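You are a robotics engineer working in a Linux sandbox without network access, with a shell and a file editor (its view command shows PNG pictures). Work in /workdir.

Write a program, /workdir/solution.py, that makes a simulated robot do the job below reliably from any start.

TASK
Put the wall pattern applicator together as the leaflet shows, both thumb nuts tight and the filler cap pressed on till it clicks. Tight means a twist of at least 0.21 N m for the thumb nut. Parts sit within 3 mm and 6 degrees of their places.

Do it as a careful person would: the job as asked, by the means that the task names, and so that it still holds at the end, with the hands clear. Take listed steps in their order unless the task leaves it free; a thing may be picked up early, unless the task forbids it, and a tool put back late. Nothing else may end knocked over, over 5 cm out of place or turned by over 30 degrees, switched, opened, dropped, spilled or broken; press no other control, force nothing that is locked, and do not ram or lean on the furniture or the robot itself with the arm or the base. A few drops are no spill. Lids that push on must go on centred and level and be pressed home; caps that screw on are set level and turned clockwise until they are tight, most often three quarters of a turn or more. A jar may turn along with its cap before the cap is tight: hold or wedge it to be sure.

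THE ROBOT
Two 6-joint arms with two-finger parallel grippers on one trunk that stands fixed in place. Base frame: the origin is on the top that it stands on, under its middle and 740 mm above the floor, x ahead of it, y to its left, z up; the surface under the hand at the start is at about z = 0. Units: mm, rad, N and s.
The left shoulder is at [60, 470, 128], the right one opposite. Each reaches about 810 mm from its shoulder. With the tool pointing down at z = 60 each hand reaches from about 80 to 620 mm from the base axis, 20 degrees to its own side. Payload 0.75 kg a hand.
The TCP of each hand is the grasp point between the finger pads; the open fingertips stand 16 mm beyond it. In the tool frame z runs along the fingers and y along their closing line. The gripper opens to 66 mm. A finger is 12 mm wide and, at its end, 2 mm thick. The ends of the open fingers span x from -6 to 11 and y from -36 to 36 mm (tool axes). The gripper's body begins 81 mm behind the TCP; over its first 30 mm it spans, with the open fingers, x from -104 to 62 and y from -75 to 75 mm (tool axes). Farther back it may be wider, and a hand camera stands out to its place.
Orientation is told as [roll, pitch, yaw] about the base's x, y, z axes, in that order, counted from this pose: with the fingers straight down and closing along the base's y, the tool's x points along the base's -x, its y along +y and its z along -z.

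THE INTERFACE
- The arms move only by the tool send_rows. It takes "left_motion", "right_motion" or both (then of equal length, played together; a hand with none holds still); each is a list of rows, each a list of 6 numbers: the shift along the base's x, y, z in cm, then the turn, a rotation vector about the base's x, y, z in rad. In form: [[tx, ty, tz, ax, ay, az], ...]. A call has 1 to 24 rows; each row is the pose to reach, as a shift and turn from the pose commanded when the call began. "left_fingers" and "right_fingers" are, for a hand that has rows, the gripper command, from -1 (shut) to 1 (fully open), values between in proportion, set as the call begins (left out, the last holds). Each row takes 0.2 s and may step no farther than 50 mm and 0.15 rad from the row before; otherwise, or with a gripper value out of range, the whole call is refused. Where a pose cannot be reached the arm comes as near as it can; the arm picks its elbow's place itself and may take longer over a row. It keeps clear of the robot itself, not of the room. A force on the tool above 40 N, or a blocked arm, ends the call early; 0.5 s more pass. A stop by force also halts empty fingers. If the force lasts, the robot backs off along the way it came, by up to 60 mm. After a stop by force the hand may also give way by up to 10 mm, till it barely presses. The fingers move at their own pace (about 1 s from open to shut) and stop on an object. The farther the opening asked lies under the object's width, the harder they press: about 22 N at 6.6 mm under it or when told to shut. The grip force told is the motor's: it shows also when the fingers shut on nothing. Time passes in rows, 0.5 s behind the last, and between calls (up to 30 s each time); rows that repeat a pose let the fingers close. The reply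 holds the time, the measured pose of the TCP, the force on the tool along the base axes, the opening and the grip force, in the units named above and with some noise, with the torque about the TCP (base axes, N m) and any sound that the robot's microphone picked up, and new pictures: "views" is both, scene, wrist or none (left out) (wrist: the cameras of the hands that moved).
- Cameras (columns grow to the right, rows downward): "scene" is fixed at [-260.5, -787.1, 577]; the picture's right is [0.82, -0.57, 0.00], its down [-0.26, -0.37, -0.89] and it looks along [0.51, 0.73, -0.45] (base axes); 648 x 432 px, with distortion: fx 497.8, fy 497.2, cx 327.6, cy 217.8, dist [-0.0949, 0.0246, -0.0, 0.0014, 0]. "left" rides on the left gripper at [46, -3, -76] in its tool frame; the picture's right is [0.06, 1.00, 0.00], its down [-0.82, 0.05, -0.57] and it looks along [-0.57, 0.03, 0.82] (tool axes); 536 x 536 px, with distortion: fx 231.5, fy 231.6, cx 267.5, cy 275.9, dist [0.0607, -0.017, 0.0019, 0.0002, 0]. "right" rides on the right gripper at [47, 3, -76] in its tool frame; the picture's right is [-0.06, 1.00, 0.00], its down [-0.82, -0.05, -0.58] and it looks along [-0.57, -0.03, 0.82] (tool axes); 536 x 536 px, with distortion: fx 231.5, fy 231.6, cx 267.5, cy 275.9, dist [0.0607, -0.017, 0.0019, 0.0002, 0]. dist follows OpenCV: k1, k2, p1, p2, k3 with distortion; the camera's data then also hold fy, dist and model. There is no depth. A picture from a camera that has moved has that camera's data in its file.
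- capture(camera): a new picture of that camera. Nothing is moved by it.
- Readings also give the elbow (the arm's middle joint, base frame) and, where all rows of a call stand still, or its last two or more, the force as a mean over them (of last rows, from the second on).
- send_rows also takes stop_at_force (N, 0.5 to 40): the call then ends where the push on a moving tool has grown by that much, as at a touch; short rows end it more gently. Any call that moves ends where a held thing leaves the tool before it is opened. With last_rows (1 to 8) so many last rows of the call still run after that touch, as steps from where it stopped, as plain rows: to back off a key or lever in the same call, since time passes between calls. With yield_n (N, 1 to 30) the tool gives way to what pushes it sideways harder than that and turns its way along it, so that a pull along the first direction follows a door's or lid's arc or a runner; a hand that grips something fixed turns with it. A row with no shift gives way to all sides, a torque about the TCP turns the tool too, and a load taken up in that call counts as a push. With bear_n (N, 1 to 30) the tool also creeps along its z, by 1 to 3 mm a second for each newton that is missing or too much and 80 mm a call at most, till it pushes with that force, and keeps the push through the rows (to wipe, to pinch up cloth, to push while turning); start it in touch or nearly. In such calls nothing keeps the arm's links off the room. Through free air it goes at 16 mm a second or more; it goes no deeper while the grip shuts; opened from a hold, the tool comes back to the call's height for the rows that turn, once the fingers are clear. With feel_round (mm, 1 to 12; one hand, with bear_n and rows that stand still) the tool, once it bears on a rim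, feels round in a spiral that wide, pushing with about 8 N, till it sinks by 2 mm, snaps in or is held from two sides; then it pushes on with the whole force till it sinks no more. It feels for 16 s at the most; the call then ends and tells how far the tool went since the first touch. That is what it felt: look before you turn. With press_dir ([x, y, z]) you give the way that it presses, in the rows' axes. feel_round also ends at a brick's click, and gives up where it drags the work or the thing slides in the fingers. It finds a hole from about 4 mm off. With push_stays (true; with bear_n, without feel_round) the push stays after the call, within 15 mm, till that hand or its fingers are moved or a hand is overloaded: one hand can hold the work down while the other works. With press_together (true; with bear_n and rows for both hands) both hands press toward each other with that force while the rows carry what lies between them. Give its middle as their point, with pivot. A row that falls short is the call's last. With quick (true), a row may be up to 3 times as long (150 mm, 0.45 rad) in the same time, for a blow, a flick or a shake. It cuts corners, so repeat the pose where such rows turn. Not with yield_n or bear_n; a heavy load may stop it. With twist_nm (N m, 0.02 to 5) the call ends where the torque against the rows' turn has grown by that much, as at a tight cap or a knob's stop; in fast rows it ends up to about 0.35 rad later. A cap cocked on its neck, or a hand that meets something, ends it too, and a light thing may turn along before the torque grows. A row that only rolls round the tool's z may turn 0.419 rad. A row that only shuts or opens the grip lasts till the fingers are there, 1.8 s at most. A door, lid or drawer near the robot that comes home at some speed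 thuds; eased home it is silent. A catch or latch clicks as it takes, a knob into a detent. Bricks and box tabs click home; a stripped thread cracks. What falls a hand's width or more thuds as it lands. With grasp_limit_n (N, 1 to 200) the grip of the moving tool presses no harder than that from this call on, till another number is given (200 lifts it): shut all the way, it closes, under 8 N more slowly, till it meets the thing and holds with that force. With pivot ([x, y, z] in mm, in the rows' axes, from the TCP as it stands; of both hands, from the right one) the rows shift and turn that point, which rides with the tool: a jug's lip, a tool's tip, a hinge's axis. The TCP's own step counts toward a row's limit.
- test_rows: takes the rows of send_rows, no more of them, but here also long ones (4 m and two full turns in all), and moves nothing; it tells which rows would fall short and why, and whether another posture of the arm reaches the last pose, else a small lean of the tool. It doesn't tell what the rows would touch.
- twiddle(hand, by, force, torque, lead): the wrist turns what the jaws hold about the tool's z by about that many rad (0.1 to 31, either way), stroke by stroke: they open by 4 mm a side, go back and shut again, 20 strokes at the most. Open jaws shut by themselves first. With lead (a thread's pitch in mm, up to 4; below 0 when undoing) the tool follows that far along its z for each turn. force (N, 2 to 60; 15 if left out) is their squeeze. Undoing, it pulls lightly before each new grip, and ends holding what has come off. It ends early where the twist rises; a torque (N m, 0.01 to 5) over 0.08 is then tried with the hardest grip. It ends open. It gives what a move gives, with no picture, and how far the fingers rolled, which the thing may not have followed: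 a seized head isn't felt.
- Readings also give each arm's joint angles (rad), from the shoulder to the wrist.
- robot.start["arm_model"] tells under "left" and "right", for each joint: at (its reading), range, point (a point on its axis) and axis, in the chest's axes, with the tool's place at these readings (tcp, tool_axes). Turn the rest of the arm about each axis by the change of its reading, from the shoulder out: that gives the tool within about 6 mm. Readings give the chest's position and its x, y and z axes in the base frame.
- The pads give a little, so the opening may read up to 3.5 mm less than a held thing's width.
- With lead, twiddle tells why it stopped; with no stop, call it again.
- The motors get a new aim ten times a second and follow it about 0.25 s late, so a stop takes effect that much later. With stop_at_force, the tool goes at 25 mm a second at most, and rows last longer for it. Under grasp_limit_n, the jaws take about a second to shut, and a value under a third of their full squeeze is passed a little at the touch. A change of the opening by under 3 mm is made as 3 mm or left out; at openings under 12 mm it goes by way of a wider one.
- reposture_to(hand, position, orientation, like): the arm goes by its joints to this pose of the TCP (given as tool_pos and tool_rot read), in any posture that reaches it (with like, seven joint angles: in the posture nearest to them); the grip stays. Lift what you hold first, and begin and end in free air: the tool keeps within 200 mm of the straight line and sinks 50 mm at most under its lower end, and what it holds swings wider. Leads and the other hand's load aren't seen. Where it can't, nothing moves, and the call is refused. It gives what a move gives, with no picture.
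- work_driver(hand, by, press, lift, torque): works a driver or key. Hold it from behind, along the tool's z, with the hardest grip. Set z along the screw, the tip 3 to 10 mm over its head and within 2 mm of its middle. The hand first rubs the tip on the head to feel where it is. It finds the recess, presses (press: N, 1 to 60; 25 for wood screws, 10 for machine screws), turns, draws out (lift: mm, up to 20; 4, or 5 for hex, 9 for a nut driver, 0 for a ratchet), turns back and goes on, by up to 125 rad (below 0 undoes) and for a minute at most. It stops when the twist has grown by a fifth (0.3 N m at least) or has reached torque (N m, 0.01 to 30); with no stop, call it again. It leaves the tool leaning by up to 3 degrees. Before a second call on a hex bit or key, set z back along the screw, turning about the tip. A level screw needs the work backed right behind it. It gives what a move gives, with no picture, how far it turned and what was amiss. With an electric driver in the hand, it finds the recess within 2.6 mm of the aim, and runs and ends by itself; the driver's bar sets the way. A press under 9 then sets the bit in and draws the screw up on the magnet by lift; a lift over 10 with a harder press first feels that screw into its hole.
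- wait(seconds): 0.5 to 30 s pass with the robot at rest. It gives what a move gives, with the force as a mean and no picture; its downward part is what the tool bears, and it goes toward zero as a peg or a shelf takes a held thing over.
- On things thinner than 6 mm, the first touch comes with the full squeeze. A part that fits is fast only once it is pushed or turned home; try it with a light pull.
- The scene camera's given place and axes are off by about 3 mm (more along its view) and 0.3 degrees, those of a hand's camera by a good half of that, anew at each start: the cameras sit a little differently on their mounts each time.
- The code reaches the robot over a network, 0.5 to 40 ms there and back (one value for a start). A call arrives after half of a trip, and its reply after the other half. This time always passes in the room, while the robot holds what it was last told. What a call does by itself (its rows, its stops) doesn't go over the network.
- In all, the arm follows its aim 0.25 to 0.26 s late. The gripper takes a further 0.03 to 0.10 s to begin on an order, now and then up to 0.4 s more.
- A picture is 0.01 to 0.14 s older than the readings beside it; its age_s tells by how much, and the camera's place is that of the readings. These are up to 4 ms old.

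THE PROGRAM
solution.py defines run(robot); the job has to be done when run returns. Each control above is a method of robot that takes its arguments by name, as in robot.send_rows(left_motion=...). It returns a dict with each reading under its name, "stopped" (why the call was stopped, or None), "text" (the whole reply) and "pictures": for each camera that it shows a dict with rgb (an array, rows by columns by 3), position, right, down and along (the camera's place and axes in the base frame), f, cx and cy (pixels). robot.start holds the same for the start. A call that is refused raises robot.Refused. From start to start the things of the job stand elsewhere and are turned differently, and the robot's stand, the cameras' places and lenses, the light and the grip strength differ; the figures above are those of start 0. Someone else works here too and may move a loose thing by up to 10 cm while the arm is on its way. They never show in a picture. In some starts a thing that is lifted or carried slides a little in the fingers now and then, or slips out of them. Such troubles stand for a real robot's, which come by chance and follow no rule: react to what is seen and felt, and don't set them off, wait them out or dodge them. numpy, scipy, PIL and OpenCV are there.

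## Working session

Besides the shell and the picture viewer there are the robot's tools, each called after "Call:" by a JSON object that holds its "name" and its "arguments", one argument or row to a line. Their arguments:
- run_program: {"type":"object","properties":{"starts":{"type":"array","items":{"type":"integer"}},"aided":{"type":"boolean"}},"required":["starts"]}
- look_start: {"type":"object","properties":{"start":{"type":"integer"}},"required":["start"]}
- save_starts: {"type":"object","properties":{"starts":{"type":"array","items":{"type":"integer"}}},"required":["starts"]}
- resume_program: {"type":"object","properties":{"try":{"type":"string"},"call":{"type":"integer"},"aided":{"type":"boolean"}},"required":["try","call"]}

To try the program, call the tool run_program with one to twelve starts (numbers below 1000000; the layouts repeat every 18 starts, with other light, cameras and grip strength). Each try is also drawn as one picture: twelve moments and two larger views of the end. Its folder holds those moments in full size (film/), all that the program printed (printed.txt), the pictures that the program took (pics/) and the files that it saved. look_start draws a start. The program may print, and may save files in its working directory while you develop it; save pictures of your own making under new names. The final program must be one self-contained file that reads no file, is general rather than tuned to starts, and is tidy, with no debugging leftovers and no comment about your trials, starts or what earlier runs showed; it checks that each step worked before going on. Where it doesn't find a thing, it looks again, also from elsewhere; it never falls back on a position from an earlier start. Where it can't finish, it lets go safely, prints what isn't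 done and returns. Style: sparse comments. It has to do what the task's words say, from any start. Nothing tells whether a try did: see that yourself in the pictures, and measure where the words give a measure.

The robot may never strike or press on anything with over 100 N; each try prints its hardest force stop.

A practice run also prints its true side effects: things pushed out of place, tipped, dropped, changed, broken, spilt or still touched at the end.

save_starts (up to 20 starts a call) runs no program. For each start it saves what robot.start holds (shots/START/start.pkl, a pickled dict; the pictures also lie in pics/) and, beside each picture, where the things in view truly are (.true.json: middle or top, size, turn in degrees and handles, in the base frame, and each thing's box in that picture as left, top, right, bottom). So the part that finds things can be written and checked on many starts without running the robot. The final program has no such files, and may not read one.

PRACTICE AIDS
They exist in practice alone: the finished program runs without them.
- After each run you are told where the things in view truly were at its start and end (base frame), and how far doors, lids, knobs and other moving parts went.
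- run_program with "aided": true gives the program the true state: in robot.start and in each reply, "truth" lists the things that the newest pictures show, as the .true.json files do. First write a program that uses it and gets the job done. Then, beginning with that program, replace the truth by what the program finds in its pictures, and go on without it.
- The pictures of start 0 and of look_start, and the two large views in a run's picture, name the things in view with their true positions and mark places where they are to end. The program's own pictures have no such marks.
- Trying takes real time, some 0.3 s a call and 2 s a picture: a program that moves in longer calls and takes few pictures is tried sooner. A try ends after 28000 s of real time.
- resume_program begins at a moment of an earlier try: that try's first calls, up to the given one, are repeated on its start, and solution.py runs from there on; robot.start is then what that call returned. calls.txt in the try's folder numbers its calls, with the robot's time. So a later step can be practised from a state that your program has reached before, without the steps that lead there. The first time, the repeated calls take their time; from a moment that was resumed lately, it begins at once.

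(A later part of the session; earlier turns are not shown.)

Call:
{"name": "run_program", "arguments": {
  "starts": [1002,1003,1004,1005,1006,1007,1008,1009,1011,1014]
}}

```text
start 1002: the program ran to its end; ended at 1474 s after 750 calls; force stops 0; side effects: none; picture: runs/036_start1002/film.png
truly, at the start (base frame, mm): bearing block middle [252.0, -97.0, 13.0], turned 17.0 degrees; bearing block middle [298.0, -134.0, 13.0], turned 97.0 degrees; bearing block middle [138.0, 77.0, 13.0], turned 14.0 degrees; bearing block middle [605.0, -171.0, 13.0], turned 177.0 degrees; bearing block middle [84.0, 6.0, 13.0], turned -38.0 degrees; bearing block middle [123.0, -78.0, 13.0], turned -67.0 degrees; pattern roller middle [350.0, 375.0, 40.0], turned -90.0 degrees; sponge roller middle [440.0, 375.0, 40.0], turned -90.0 degrees; scoop roller middle [260.0, 375.0, 40.0], turned -90.0 degrees; keeper bar middle [230.0, -232.0, 5.0], turned 99.0 degrees; keeper bar middle [215.0, -335.0, 10.0], turned -98.0 degrees; paint wiper middle [461.0, -210.0, 28.0], turned -90.0 degrees; thumb nut middle [219.0, -154.0, 8.0], turned -42.0 degrees; thumb nut middle [329.0, -361.0, 8.0], turned -123.0 degrees; filler cap middle [359.0, -127.0, 8.0], turned -159.0 degrees; applicator frame middle [387.0, 80.0, 48.0], turned -90.0 degrees
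truly, at the end (base frame, mm): bearing block middle [315.0, 187.0, 57.0], turned 90.0 degrees; bearing block middle [367.0, 187.0, 57.0], turned 90.0 degrees; bearing block middle [263.0, 187.0, 57.0], turned 90.0 degrees; pattern roller middle [263.0, 81.0, 61.0], turned -90.0 degrees; sponge roller middle [315.0, 81.0, 61.0], turned -90.0 degrees; scoop roller middle [367.0, 79.0, 61.0], turned -90.0 degrees; keeper bar middle [315.0, 187.0, 75.0], turned -90.0 degrees; keeper bar middle [316.0, -27.0, 75.0], turned -90.0 degrees; paint wiper middle [401.0, 80.0, 63.0], turned -90.0 degrees; thumb nut middle [289.0, 187.0, 88.0], turned 30.0 degrees; thumb nut middle [289.0, -27.0, 88.0], turned -152.0 degrees; filler cap middle [435.0, 30.0, 64.0], turned -60.0 degrees; concealed hinge middle [283.0, -587.0, 26.0], turned -90.0 degrees; concealed hinge middle [283.0, -493.0, 26.0], turned -90.0 degrees; hinge damper middle [400.0, -540.0, 11.0], turned -90.0 degrees; hinge damper middle [400.0, -600.0, 11.0], turned -90.0 degrees

start 1003: the program ran to its end; ended at 1438 s after 771 calls; force stops 0; side effects: none; picture: runs/036_start1003/film.png
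truly, at the start (base frame, mm): bearing block middle [173.0, 83.0, 13.0], turned 30.0 degrees; bearing block middle [121.0, 85.0, 13.0], turned 72.0 degrees; bearing block middle [521.0, -156.0, 13.0], turned 121.0 degrees; bearing block middle [277.0, -422.0, 13.0], turned -63.0 degrees; bearing block middle [352.0, -395.0, 13.0], turned 37.0 degrees; bearing block middle [170.0, -323.0, 13.0], turned 50.0 degrees; pattern roller middle [351.0, 375.0, 40.0], turned -90.0 degrees; sponge roller middle [441.0, 375.0, 40.0], turned -90.0 degrees; scoop roller middle [261.0, 375.0, 40.0], turned -90.0 degrees; keeper bar middle [183.0, -187.0, 5.0], turned -60.0 degrees; keeper bar middle [283.0, -316.0, 5.0], turned 175.0 degrees; paint wiper middle [399.0, -183.0, 5.0], turned 83.0 degrees; thumb nut middle [326.0, -199.0, 8.0], turned 179.0 degrees; thumb nut middle [609.0, -171.0, 8.0], turned -86.0 degrees; filler cap middle [444.0, -378.0, 8.0], turned 49.0 degrees; applicator frame middle [387.0, 80.0, 48.0], turned -90.0 degrees
truly, at the end (base frame, mm): bearing block middle [368.0, 187.0, 57.0], turned 90.0 degrees; bearing block middle [263.0, -28.0, 57.0], turned -90.0 degrees; bearing block middle [315.0, -27.0, 57.0], turned 90.0 degrees; bearing block middle [367.0, -27.0, 57.0], turned -90.0 degrees; pattern roller middle [263.0, 79.0, 61.0], turned -90.0 degrees; sponge roller middle [315.0, 79.0, 61.0], turned -90.0 degrees; scoop roller middle [368.0, 79.0, 61.0], turned -90.0 degrees; keeper bar middle [315.0, 187.0, 75.0], turned 90.0 degrees; keeper bar middle [283.0, -316.0, 5.0], turned 175.0 degrees; paint wiper middle [400.0, 80.0, 63.0], turned -90.0 degrees; thumb nut middle [326.0, -199.0, 8.0], turned 179.0 degrees; filler cap middle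 [444.0, -378.0, 8.0], turned 49.0 degrees; concealed hinge middle [282.0, -587.0, 26.0], turned -90.0 degrees; concealed hinge middle [282.0, -493.0, 26.0], turned -90.0 degrees; hinge damper middle [400.0, -540.0, 11.0], turned -90.0 degrees; hinge damper middle [400.0, -600.0, 11.0], turned -90.0 degrees
Stopped: the fingers do not get down to it. Not done: keeper bar, thumb nut, thumb nut, filler cap

start 1004: the program crashed; ended at 7 s after 3 calls; force stops 0; side effects: none; picture: runs/036_start1004/film.png
truly, at the start (base frame, mm): bearing block middle [130.0, -15.0, 13.0], turned 92.0 degrees; bearing block middle [179.0, -215.0, 13.0], turned 106.0 degrees; bearing block middle [182.0, -116.0, 13.0], turned 71.0 degrees; bearing block middle [235.0, -371.0, 13.0], turned -179.0 degrees; bearing block middle [319.0, -158.0, 13.0], turned -175.0 degrees; bearing block middle [196.0, -318.0, 13.0], turned 169.0 degrees; pattern roller middle [350.0, 375.0, 40.0], turned -90.0 degrees; sponge roller middle [440.0, 375.0, 40.0], turned -90.0 degrees; scoop roller middle [260.0, 375.0, 40.0], turned -90.0 degrees; keeper bar middle [373.0, -377.0, 9.0], turned 175.0 degrees; keeper bar middle [607.0, -205.0, 5.0], turned 171.0 degrees; paint wiper middle [461.0, -210.0, 28.0], turned -90.0 degrees; thumb nut middle [86.0, -188.0, 8.0], turned 72.0 degrees; thumb nut middle [285.0, -111.0, 8.0], turned 0.0 degrees; filler cap middle [313.0, -217.0, 8.0], turned -106.0 degrees; applicator frame middle [387.0, 80.0, 48.0], turned -90.0 degrees
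truly, at the end (base frame, mm): bearing block middle [130.0, -15.0, 13.0], turned 92.0 degrees; bearing block middle [179.0, -215.0, 13.0], turned 106.0 degrees; bearing block middle [182.0, -116.0, 13.0], turned 71.0 degrees; bearing block middle [235.0, -371.0, 13.0], turned -179.0 degrees; bearing block middle [319.0, -158.0, 13.0], turned -175.0 degrees; bearing block middle [196.0, -318.0, 13.0], turned 169.0 degrees; pattern roller middle [350.0, 375.0, 40.0], turned -90.0 degrees; sponge roller middle [440.0, 375.0, 40.0], turned -90.0 degrees; scoop roller middle [260.0, 375.0, 40.0], turned -90.0 degrees; keeper bar middle [373.0, -377.0, 9.0], turned 175.0 degrees; keeper bar middle [607.0, -205.0, 5.0], turned 171.0 degrees; paint wiper middle [461.0, -210.0, 28.0], turned -90.0 degrees; thumb nut middle [86.0, -188.0, 8.0], turned 72.0 degrees; thumb nut middle [285.0, -111.0, 8.0], turned 0.0 degrees; filler cap middle [313.0, -217.0, 8.0], turned -106.0 degrees; applicator leaflet middle [624.0, 320.0, 133.0], turned -90.0 degrees
Stopped: stopped in row 22 (left hand): the arm was blocked; the commanded pose is now the measured one. Not done: bearing block, bearing block, bearing block, bearing block, bearing block, bearing block, sponge roller, pattern roller, scoop roller, wiper, keeper bar, keeper bar, thumb nut, thumb nut, filler cap
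Traceback (most recent call last):
  File "solution.py", line 2030, in run
    job.prepare()
    ~~~~~~~~~~~^^
  File "solution.py", line 1314, in prepare
    arm.swing(arm.solve(rest_pose(arm)), opening=66)
    ~~~~~~~~~^^^^^^^^^^^^^^^^^^^^^^^^^^^^^^^^^^^^^^^
  File "solution.py", line 293, in swing
    self.follow(self.arc(self.q, q), **options)
    ~~~~~~~~~~~^^^^^^^^^^^^^^^^^^^^^^^^^^^^^^^^
  File "solution.py", line 260, in follow
    self.play(aims, **options)
    ~~~~~~~~~^^^^^^^^^^^^^^^^^
  File "solution.py", line 244, in play
    self.send(poses[k:k + 24], **options)
    ~~~~~~~~~^^^^^^^^^^^^^^^^^^^^^^^^^^^^
  File "solution.py", line 229, in send
    raise Trouble(self.stopped or "the arm fell short")
<run_path>.Trouble: stopped in row 22 (left hand): the arm was blocked; the commanded pose is now the measured one

During handling of the above exception, another exception occurred:

Traceback (most recent call last):
  File "solution.py", line 2037, in run
    job.empty_hands()
    ~~~~~~~~~~~~~~~^^
  File "solution.py", line 2004, in empty_hands
    if self.gap(arm, arm.tool(), self.things(arm.load)) < 15:
       ~~~~~~~~^^^^^^^^^^^^^^^^^^^^^^^^^^^^^^^^^^^^^^^^
  File "solution.py", line 1431, in gap
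    least = min(15, room(tool, arm.width, things))
                    ~~~~^^^^^^^^^^^^^^^^^^^^^^^^^
  File "solution.py", line 1076, in room
    if norm(apply(M, shape.middle) - wrist) < shape.radius + 175:
            ~~~~~^^^^^^^^^^^^^^^^^
  File "solution.py", line 60, in apply
    return np.asarray(points, float) @ M[:3, :3].T + M[:3, 3]
                                       ~^^^^^^^^
TypeError: 'NoneType' object is not subscriptable

start 1005: the program ran to its end; ended at 1526 s after 786 calls; force stops 0; side effects: none; picture: runs/036_start1005/film.png
truly, at the start (base frame, mm): bearing block middle [554.0, -106.0, 13.0], turned -49.0 degrees; bearing block middle [142.0, 112.0, 13.0], turned 179.0 degrees; bearing block middle [391.0, -207.0, 13.0], turned 109.0 degrees; bearing block middle [377.0, -454.0, 13.0], turned -135.0 degrees; bearing block middle [328.0, -90.0, 13.0], turned -56.0 degrees; bearing block middle [454.0, -68.0, 13.0], turned 44.0 degrees; pattern roller middle [351.0, 375.0, 40.0], turned -90.0 degrees; sponge roller middle [441.0, 375.0, 40.0], turned -90.0 degrees; scoop roller middle [261.0, 375.0, 40.0], turned -90.0 degrees; keeper bar middle [381.0, -395.0, 5.0], turned 78.0 degrees; keeper bar middle [143.0, -325.0, 5.0], turned -134.0 degrees; paint wiper middle [461.0, -210.0, 28.0], turned -90.0 degrees; thumb nut middle [105.0, 12.0, 8.0], turned 90.0 degrees; thumb nut middle [260.0, -83.0, 8.0], turned -172.0 degrees; filler cap middle [383.0, -151.0, 8.0], turned -28.0 degrees; applicator frame middle [387.0, 80.0, 48.0], turned -90.0 degrees
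truly, at the end (base frame, mm): bearing block middle [367.0, -28.0, 57.0], turned 90.0 degrees; pattern roller middle [264.0, 80.0, 61.0], turned -90.0 degrees; sponge roller middle [315.0, 79.0, 61.0], turned -90.0 degrees; scoop roller middle [367.0, 79.0, 61.0], turned -90.0 degrees; keeper bar middle [316.0, -27.0, 75.0], turned -90.0 degrees; keeper bar middle [315.0, 187.0, 75.0], turned -90.0 degrees; paint wiper middle [402.0, 79.0, 63.0], turned -90.0 degrees; thumb nut middle [289.0, 187.0, 88.0], turned -30.0 degrees; thumb nut middle [289.0, -27.0, 88.0], turned 155.0 degrees; filler cap middle [435.0, 30.0, 64.0], turned -57.0 degrees; concealed hinge middle [282.0, -587.0, 26.0], turned -90.0 degrees; concealed hinge middle [282.0, -493.0, 26.0], turned -90.0 degrees; hinge damper middle [400.0, -540.0, 11.0], turned -90.0 degrees; hinge damper middle [400.0, -600.0, 11.0], turned -90.0 degrees; arm cover middle [465.0, -540.0, 7.0], turned -90.0 degrees; arm cover middle [465.0, -600.0, 7.0], turned -90.0 degrees

start 1006: the program ran to its end; ended at 1471 s after 758 calls; force stops 0; side effects: none; picture: runs/036_start1006/film.png
truly, at the start (base frame, mm): bearing block middle [299.0, 8.0, 13.0], turned 150.0 degrees; bearing block middle [168.0, 60.0, 13.0], turned -117.0 degrees; bearing block middle [157.0, 230.0, 13.0], turned 78.0 degrees; bearing block middle [413.0, 2.0, 13.0], turned -68.0 degrees; bearing block middle [593.0, -30.0, 13.0], turned -84.0 degrees; pattern roller middle [350.0, 475.0, 40.0], turned -90.0 degrees; sponge roller middle [440.0, 475.0, 40.0], turned -90.0 degrees; scoop roller middle [260.0, 475.0, 40.0], turned -90.0 degrees; keeper bar middle [311.0, -165.0, 13.0], turned 94.0 degrees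; keeper bar middle [308.0, -237.0, 13.0], turned -87.0 degrees; paint wiper middle [225.0, -301.0, 5.0], turned 180.0 degrees; thumb nut middle [363.0, -82.0, 8.0], turned 166.0 degrees; thumb nut middle [177.0, 6.0, 8.0], turned -46.0 degrees; filler cap middle [681.0, 34.0, 8.0], turned 28.0 degrees; applicator frame middle [387.0, 180.0, 48.0], turned -90.0 degrees; concealed hinge middle [283.0, -393.0, 26.0], turned -90.0 degrees
truly, at the end (base frame, mm): bearing block middle [264.0, 287.0, 57.0], turned -90.0 degrees; bearing block middle [315.0, 287.0, 57.0], turned -90.0 degrees; bearing block middle [367.0, 287.0, 57.0], turned 90.0 degrees; bearing block middle [366.0, 73.0, 57.0], turned 90.0 degrees; pattern roller middle [263.0, 180.0, 61.0], turned 90.0 degrees; sponge roller middle [314.0, 180.0, 61.0], turned 90.0 degrees; scoop roller middle [366.0, 180.0, 61.0], turned -90.0 degrees; keeper bar middle [316.0, 287.0, 75.0], turned -90.0 degrees; keeper bar middle [314.0, 73.0, 75.0], turned 90.0 degrees; paint wiper middle [400.0, 181.0, 63.0], turned 90.0 degrees; thumb nut middle [289.0, 73.0, 88.0], turned 91.0 degrees; thumb nut middle [289.0, 287.0, 88.0], turned -17.0 degrees; filler cap middle [435.0, 130.0, 64.0], turned 56.0 degrees; concealed hinge middle [283.0, -487.0, 26.0], turned -90.0 degrees; concealed hinge middle [283.0, -393.0, 26.0], turned -90.0 degrees; hinge damper middle [400.0, -500.0, 11.0], turned -90.0 degrees

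start 1007: the program ran to its end; ended at 1286 s after 674 calls; force stops 0; side effects: none; picture: runs/036_start1007/film.png
truly, at the start (base frame, mm): bearing block middle [183.0, -193.0, 13.0], turned -128.0 degrees; bearing block middle [522.0, -330.0, 13.0], turned -152.0 degrees; bearing block middle [341.0, -231.0, 13.0], turned 67.0 degrees; bearing block middle [551.0, -271.0, 13.0], turned 150.0 degrees; bearing block middle [148.0, -70.0, 13.0], turned 20.0 degrees; bearing block middle [324.0, -492.0, 13.0], turned 148.0 degrees; pattern roller middle [351.0, 275.0, 40.0], turned -90.0 degrees; sponge roller middle [441.0, 275.0, 40.0], turned -90.0 degrees; scoop roller middle [261.0, 275.0, 40.0], turned -90.0 degrees; keeper bar middle [110.0, -269.0, 5.0], turned 26.0 degrees; keeper bar middle [280.0, -363.0, 12.0], turned -73.0 degrees; paint wiper middle [461.0, -310.0, 28.0], turned -90.0 degrees; thumb nut middle [603.0, -245.0, 8.0], turned 30.0 degrees; thumb nut middle [618.0, -175.0, 8.0], turned 65.0 degrees; filler cap middle [158.0, -141.0, 8.0], turned 146.0 degrees; applicator frame middle [387.0, -20.0, 48.0], turned -90.0 degrees
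truly, at the end (base frame, mm): bearing block middle [263.0, 87.0, 57.0], turned -90.0 degrees; bearing block middle [368.0, 87.0, 57.0], turned 90.0 degrees; pattern roller middle [263.0, -20.0, 61.0], turned -90.0 degrees; sponge roller middle [315.0, -19.0, 61.0], turned -90.0 degrees; scoop roller middle [368.0, -20.0, 61.0], turned -90.0 degrees; keeper bar middle [315.0, 86.0, 75.0], turned 90.0 degrees; keeper bar middle [314.0, -127.0, 75.0], turned -90.0 degrees; paint wiper middle [400.0, -21.0, 63.0], turned -90.0 degrees; thumb nut middle [288.0, -127.0, 88.0], turned 30.0 degrees; thumb nut middle [289.0, 87.0, 88.0], turned 116.0 degrees; filler cap middle [435.0, -70.0, 64.0], turned 76.0 degrees; concealed hinge middle [282.0, -593.0, 26.0], turned -90.0 degrees; concealed hinge middle [282.0, -687.0, 26.0], turned -90.0 degrees; hinge damper middle [400.0, -640.0, 11.0], turned -90.0 degrees; hinge damper middle [400.0, -700.0, 11.0], turned -90.0 degrees; arm cover middle [465.0, -640.0, 7.0], turned -90.0 degrees

start 1008: the program ran to its end; ended at 1495 s after 766 calls; force stops 0; side effects: none; picture: runs/036_start1008/film.png
truly, at the start (base frame, mm): bearing block middle [219.0, -264.0, 13.0], turned 48.0 degrees; bearing block middle [549.0, -219.0, 13.0], turned -92.0 degrees; bearing block middle [115.0, -191.0, 13.0], turned -117.0 degrees; bearing block middle [62.0, -175.0, 13.0], turned -22.0 degrees; bearing block middle [322.0, -322.0, 13.0], turned -143.0 degrees; bearing block middle [384.0, -97.0, 13.0], turned -116.0 degrees; pattern roller middle [351.0, 375.0, 40.0], turned -90.0 degrees; sponge roller middle [441.0, 375.0, 40.0], turned -90.0 degrees; scoop roller middle [261.0, 375.0, 40.0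], turned -90.0 degrees; keeper bar middle [436.0, -403.0, 5.0], turned 70.0 degrees; keeper bar middle [299.0, -157.0, 5.0], turned -165.0 degrees; paint wiper middle [461.0, -210.0, 28.0], turned -90.0 degrees; thumb nut middle [610.0, -180.0, 8.0], turned 58.0 degrees; thumb nut middle [135.0, 62.0, 8.0], turned 88.0 degrees; filler cap middle [584.0, -39.0, 8.0], turned -50.0 degrees; applicator frame middle [387.0, 80.0, 48.0], turned -90.0 degrees
truly, at the end (base frame, mm): bearing block middle [366.0, -27.0, 57.0], turned -90.0 degrees; pattern roller middle [262.0, 80.0, 61.0], turned -90.0 degrees; sponge roller middle [314.0, 81.0, 61.0], turned -90.0 degrees; scoop roller middle [366.0, 79.0, 61.0], turned -90.0 degrees; keeper bar middle [315.0, -26.0, 75.0], turned 90.0 degrees; keeper bar middle [315.0, 187.0, 75.0], turned -90.0 degrees; paint wiper middle [400.0, 79.0, 63.0], turned -90.0 degrees; thumb nut middle [288.0, -27.0, 88.0], turned 58.0 degrees; thumb nut middle [289.0, 187.0, 88.0], turned 85.0 degrees; filler cap middle [435.0, 30.0, 64.0], turned 21.0 degrees; concealed hinge middle [282.0, -587.0, 26.0], turned -90.0 degrees; concealed hinge middle [282.0, -493.0, 26.0], turned -90.0 degrees; hinge damper middle [400.0, -540.0, 11.0], turned -90.0 degrees; hinge damper middle [400.0, -600.0, 11.0], turned -90.0 degrees; arm cover middle [465.0, -540.0, 7.0], turned -90.0 degrees; arm cover middle [465.0, -600.0, 7.0], turned -90.0 degrees

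start 1009: the program ran to its end; ended at 1512 s after 780 calls; force stops 0; side effects: none; picture: runs/036_start1009/film.png
truly, at the start (base frame, mm): bearing block middle [313.0, -227.0, 13.0], turned -23.0 degrees; bearing block middle [357.0, -192.0, 13.0], turned -46.0 degrees; bearing block middle [397.0, -317.0, 13.0], turned 131.0 degrees; bearing block middle [161.0, -12.0, 13.0], turned -98.0 degrees; bearing block middle [196.0, -126.0, 13.0], turned -136.0 degrees; bearing block middle [414.0, -453.0, 13.0], turned -17.0 degrees; pattern roller middle [351.0, 325.0, 40.0], turned -90.0 degrees; sponge roller middle [441.0, 325.0, 40.0], turned -90.0 degrees; scoop roller middle [261.0, 325.0, 40.0], turned -90.0 degrees; keeper bar middle [136.0, -228.0, 5.0], turned 97.0 degrees; keeper bar middle [205.0, -403.0, 5.0], turned -110.0 degrees; paint wiper middle [563.0, -281.0, 5.0], turned -135.0 degrees; thumb nut middle [181.0, -322.0, 8.0], turned -124.0 degrees; thumb nut middle [519.0, -135.0, 8.0], turned 17.0 degrees; filler cap middle [151.0, -76.0, 8.0], turned -43.0 degrees; applicator frame middle [387.0, 30.0, 48.0], turned -90.0 degrees
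truly, at the end (base frame, mm): bearing block middle [366.0, -78.0, 57.0], turned -90.0 degrees; bearing block middle [262.0, 136.0, 57.0], turned 90.0 degrees; bearing block middle [366.0, 136.0, 57.0], turned -90.0 degrees; bearing block middle [314.0, 137.0, 57.0], turned -90.0 degrees; pattern roller middle [262.0, 30.0, 61.0], turned -90.0 degrees; sponge roller middle [314.0, 30.0, 61.0], turned -90.0 degrees; scoop roller middle [366.0, 29.0, 61.0], turned -90.0 degrees; keeper bar middle [315.0, 137.0, 75.0], turned -90.0 degrees; keeper bar middle [314.0, -78.0, 75.0], turned -90.0 degrees; paint wiper middle [400.0, 29.0, 63.0], turned -90.0 degrees; thumb nut middle [288.0, -78.0, 88.0], turned 166.0 degrees; thumb nut middle [288.0, 136.0, 88.0], turned 58.0 degrees; filler cap middle [434.0, -21.0, 64.0], turned -103.0 degrees; concealed hinge middle [282.0, -543.0, 26.0], turned -90.0 degrees; concealed hinge middle [282.0, -637.0, 26.0], turned -90.0 degrees; hinge damper middle [400.0, -590.0, 11.0], turned -90.0 degrees

start 1011: the program ran to its end; ended at 1420 s after 747 calls; force stops 0; side effects: none; picture: runs/036_start1011/film.png
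truly, at the start (base frame, mm): bearing block middle [357.0, -97.0, 13.0], turned 49.0 degrees; bearing block middle [136.0, -375.0, 13.0], turned -124.0 degrees; bearing block middle [361.0, -305.0, 13.0], turned 160.0 degrees; bearing block middle [23.0, -191.0, 13.0], turned 79.0 degrees; bearing block middle [151.0, -208.0, 13.0], turned -150.0 degrees; bearing block middle [329.0, -153.0, 13.0], turned 160.0 degrees; pattern roller middle [300.0, 375.0, 40.0], turned -90.0 degrees; sponge roller middle [390.0, 375.0, 40.0], turned -90.0 degrees; scoop roller middle [210.0, 375.0, 40.0], turned -90.0 degrees; keeper bar middle [253.0, -294.0, 13.0], turned -86.0 degrees; keeper bar middle [262.0, -142.0, 5.0], turned -154.0 degrees; paint wiper middle [519.0, -100.0, 5.0], turned -86.0 degrees; thumb nut middle [341.0, -209.0, 8.0], turned 22.0 degrees; thumb nut middle [29.0, -107.0, 8.0], turned -104.0 degrees; filler cap middle [100.0, -321.0, 8.0], turned -66.0 degrees; applicator frame middle [337.0, 80.0, 48.0], turned -90.0 degrees
truly, at the end (base frame, mm): bearing block middle [213.0, -27.0, 57.0], turned 90.0 degrees; bearing block middle [317.0, -28.0, 57.0], turned 90.0 degrees; bearing block middle [265.0, -28.0, 57.0], turned -90.0 degrees; bearing block middle [213.0, 187.0, 57.0], turned -90.0 degrees; pattern roller middle [213.0, 80.0, 61.0], turned -90.0 degrees; sponge roller middle [265.0, 80.0, 61.0], turned -90.0 degrees; scoop roller middle [316.0, 79.0, 61.0], turned -90.0 degrees; keeper bar middle [266.0, -27.0, 75.0], turned -90.0 degrees; keeper bar middle [265.0, 186.0, 75.0], turned -90.0 degrees; paint wiper middle [351.0, 80.0, 63.0], turned -90.0 degrees; thumb nut middle [239.0, -27.0, 88.0], turned 23.0 degrees; thumb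 nut middle [239.0, 187.0, 88.0], turned -135.0 degrees; filler cap middle [385.0, 30.0, 64.0], turned 154.0 degrees; concealed hinge middle [233.0, -587.0, 26.0], turned -90.0 degrees; concealed hinge middle [233.0, -493.0, 26.0], turned -90.0 degrees; hinge damper middle [350.0, -540.0, 11.0], turned -90.0 degrees

start 1014: the program ran to its end; ended at 1473 s after 747 calls; force stops 0; side effects: none; picture: runs/036_start1014/film.png
truly, at the start (base frame, mm): bearing block middle [184.0, -252.0, 13.0], turned 96.0 degrees; bearing block middle [231.0, -230.0, 13.0], turned 175.0 degrees; bearing block middle [143.0, -279.0, 13.0], turned 14.0 degrees; bearing block middle [323.0, -238.0, 13.0], turned -48.0 degrees; bearing block middle [223.0, -271.0, 13.0], turned 42.0 degrees; bearing block middle [475.0, -140.0, 13.0], turned 113.0 degrees; pattern roller middle [301.0, 325.0, 40.0], turned -90.0 degrees; sponge roller middle [391.0, 325.0, 40.0], turned -90.0 degrees; scoop roller middle [211.0, 325.0, 40.0], turned -90.0 degrees; keeper bar middle [95.0, 124.0, 5.0], turned 133.0 degrees; keeper bar middle [72.0, -205.0, 5.0], turned 72.0 degrees; paint wiper middle [578.0, -166.0, 5.0], turned 103.0 degrees; thumb nut middle [332.0, -172.0, 8.0], turned -57.0 degrees; thumb nut middle [365.0, -440.0, 8.0], turned 163.0 degrees; filler cap middle [111.0, -9.0, 8.0], turned 16.0 degrees; applicator frame middle [337.0, 30.0, 48.0], turned -90.0 degrees
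truly, at the end (base frame, mm): bearing block middle [213.0, 137.0, 57.0], turned -90.0 degrees; bearing block middle [264.0, 136.0, 57.0], turned -90.0 degrees; bearing block middle [213.0, -78.0, 57.0], turned -90.0 degrees; bearing block middle [316.0, -77.0, 57.0], turned -90.0 degrees; bearing block middle [264.0, -78.0, 57.0], turned -90.0 degrees; pattern roller middle [213.0, 29.0, 61.0], turned -90.0 degrees; sponge roller middle [264.0, 28.0, 61.0], turned -90.0 degrees; scoop roller middle [316.0, 29.0, 61.0], turned -90.0 degrees; keeper bar middle [265.0, 136.0, 75.0], turned -90.0 degrees; keeper bar middle [265.0, -78.0, 75.0], turned -90.0 degrees; paint wiper middle [350.0, 30.0, 63.0], turned 90.0 degrees; thumb nut middle [238.0, 136.0, 88.0], turned -26.0 degrees; thumb nut middle [238.0, -78.0, 88.0], turned -139.0 degrees; filler cap middle [384.0, -21.0, 64.0], turned -94.0 degrees; concealed hinge middle [232.0, -543.0, 26.0], turned -90.0 degrees; concealed hinge middle [232.0, -637.0, 26.0], turned -90.0 degrees
```

```bash
cd /workdir; ls runs/036_start1004 runs/036_start1004/*/ runs/036_start1003 | head -50; cat runs/036_start1004/calls.txt
```

```text
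runs/036_start1003:
calls.txt
film
film.png
pics
printed.txt
solution.py

runs/036_start1004:
calls.txt
film
film.png
pics
printed.txt
solution.py

runs/036_start1004/film/:
00_0s.png
01_0s.png
02_0s.png
03_6s.png
04_6s.png
05_6s.png
06_6s.png
07_6s.png
08_6s.png
09_7s.png
10_7s.png
11_7s.png

runs/036_start1004/pics/:
000_left.json
000_left.png
000_right.json
000_right.png
000_scene.json
000_scene.png
1 5.5 s send_rows
2 6.3 s send_rows
3 7.0 s send_rows
```

View /workdir/runs/036_start1004/film.png

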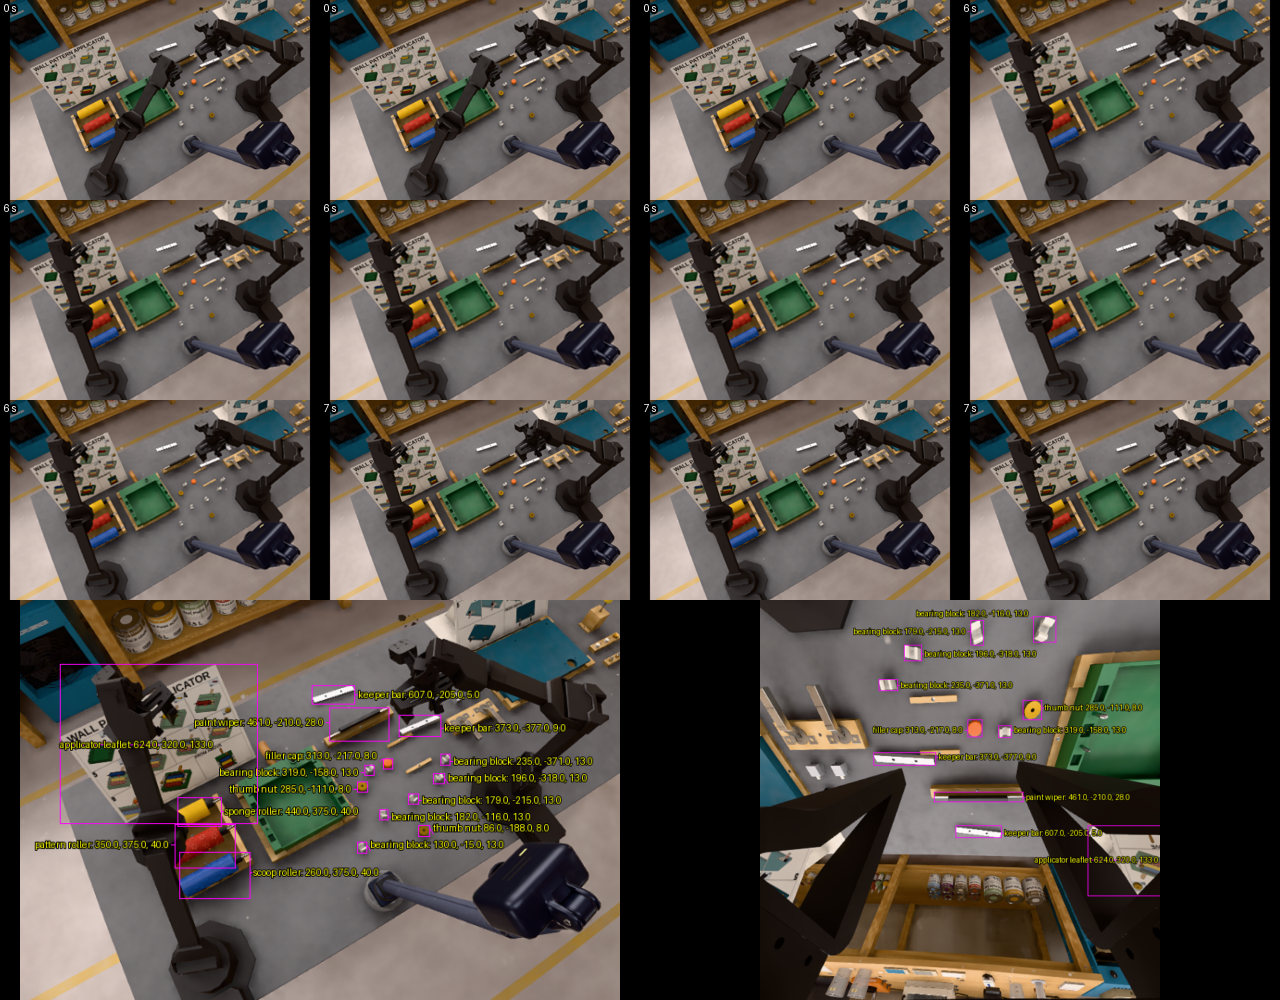

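Call:
{"name": "save_starts", "arguments": {
  "starts": [1004]
}}

```text
shots/1004: start.pkl, pics/000_scene.true.json, pics/000_right.true.json, pics/000_left.true.json
```

```bash
cd /workdir; ls; wc -l p/*.py
```

```text
a1.py
a2.py
a3.py
a4.py
a5.py
a6.py
base0.py
build.py
c10.py
c11.py
c12.py
c2.py
c3.py
c4.py
c5.py
c6.py
c7.py
c8.py
c9.py
cache.py
cal.py
cam_004_start0.pkl
cam_006_start0.pkl
cam_006_start13.pkl
dev0.py
dev1.py
dev2.py
dev3.py
dev4.py
dev_a.py
dev_b.py
dev_c.py
dev_d.py
dev_h.py
dev_m.py
dev_n.py
dev_s.py
dev_state.py
dev_t.py
e1.py
e2.py
e3.py
e4.py
e5.py
e6.py
en.py
eng.py
final.py
final_v1.py
fs.py
lg.py
logs.py
lr.py
m10.py
m11.py
m12.py
m13.py
m14.py
m15.py
m16.py
m17.py
m18.py
m19.py
m20.py
m21.py
m22.py
m23.py
m24.py
m25.py
m26.py
m27.py
m28.py
m29.py
m3.py
m30.py
m31.py
m32.py
m33.py
m34.py
m35.py
m36.py
m37.py
m38.py
m39.py
m40.py
m41.py
m42.py
m43.py
m44.py
m45.py
m46.py
m9.py
mem.txt
mock.py
mock2.py
mont.py
mp.py
nb.py
nh.py
off.py
old
p
p_v1
p_v2
p_v3
pics
pl.py
plot.py
rl.py
rp.py
runs
sag.py
sh.py
shots
sight_014_start0.pkl
sk.py
sk2.py
sk3.py
sk4.py
solution.py
src.py
st.py
start0
state.py
stk.py
sub.py
t1.py
t2.py
t3.py
t4.py
t5.py
t6.py
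t7.py
t8.py
t9.py
th.py
top.py
tx.py
v
z.py
  142 p/0_base.py
  214 p/1_arm.py
  345 p/2_view.py
  111 p/3_parts.py
   99 p/4_calib.py
  194 p/5_plan.py
  144 p/6_find.py
  376 p/7_job.py
  423 p/7_job2.py
   17 p/8_run.py
 2065 total
```

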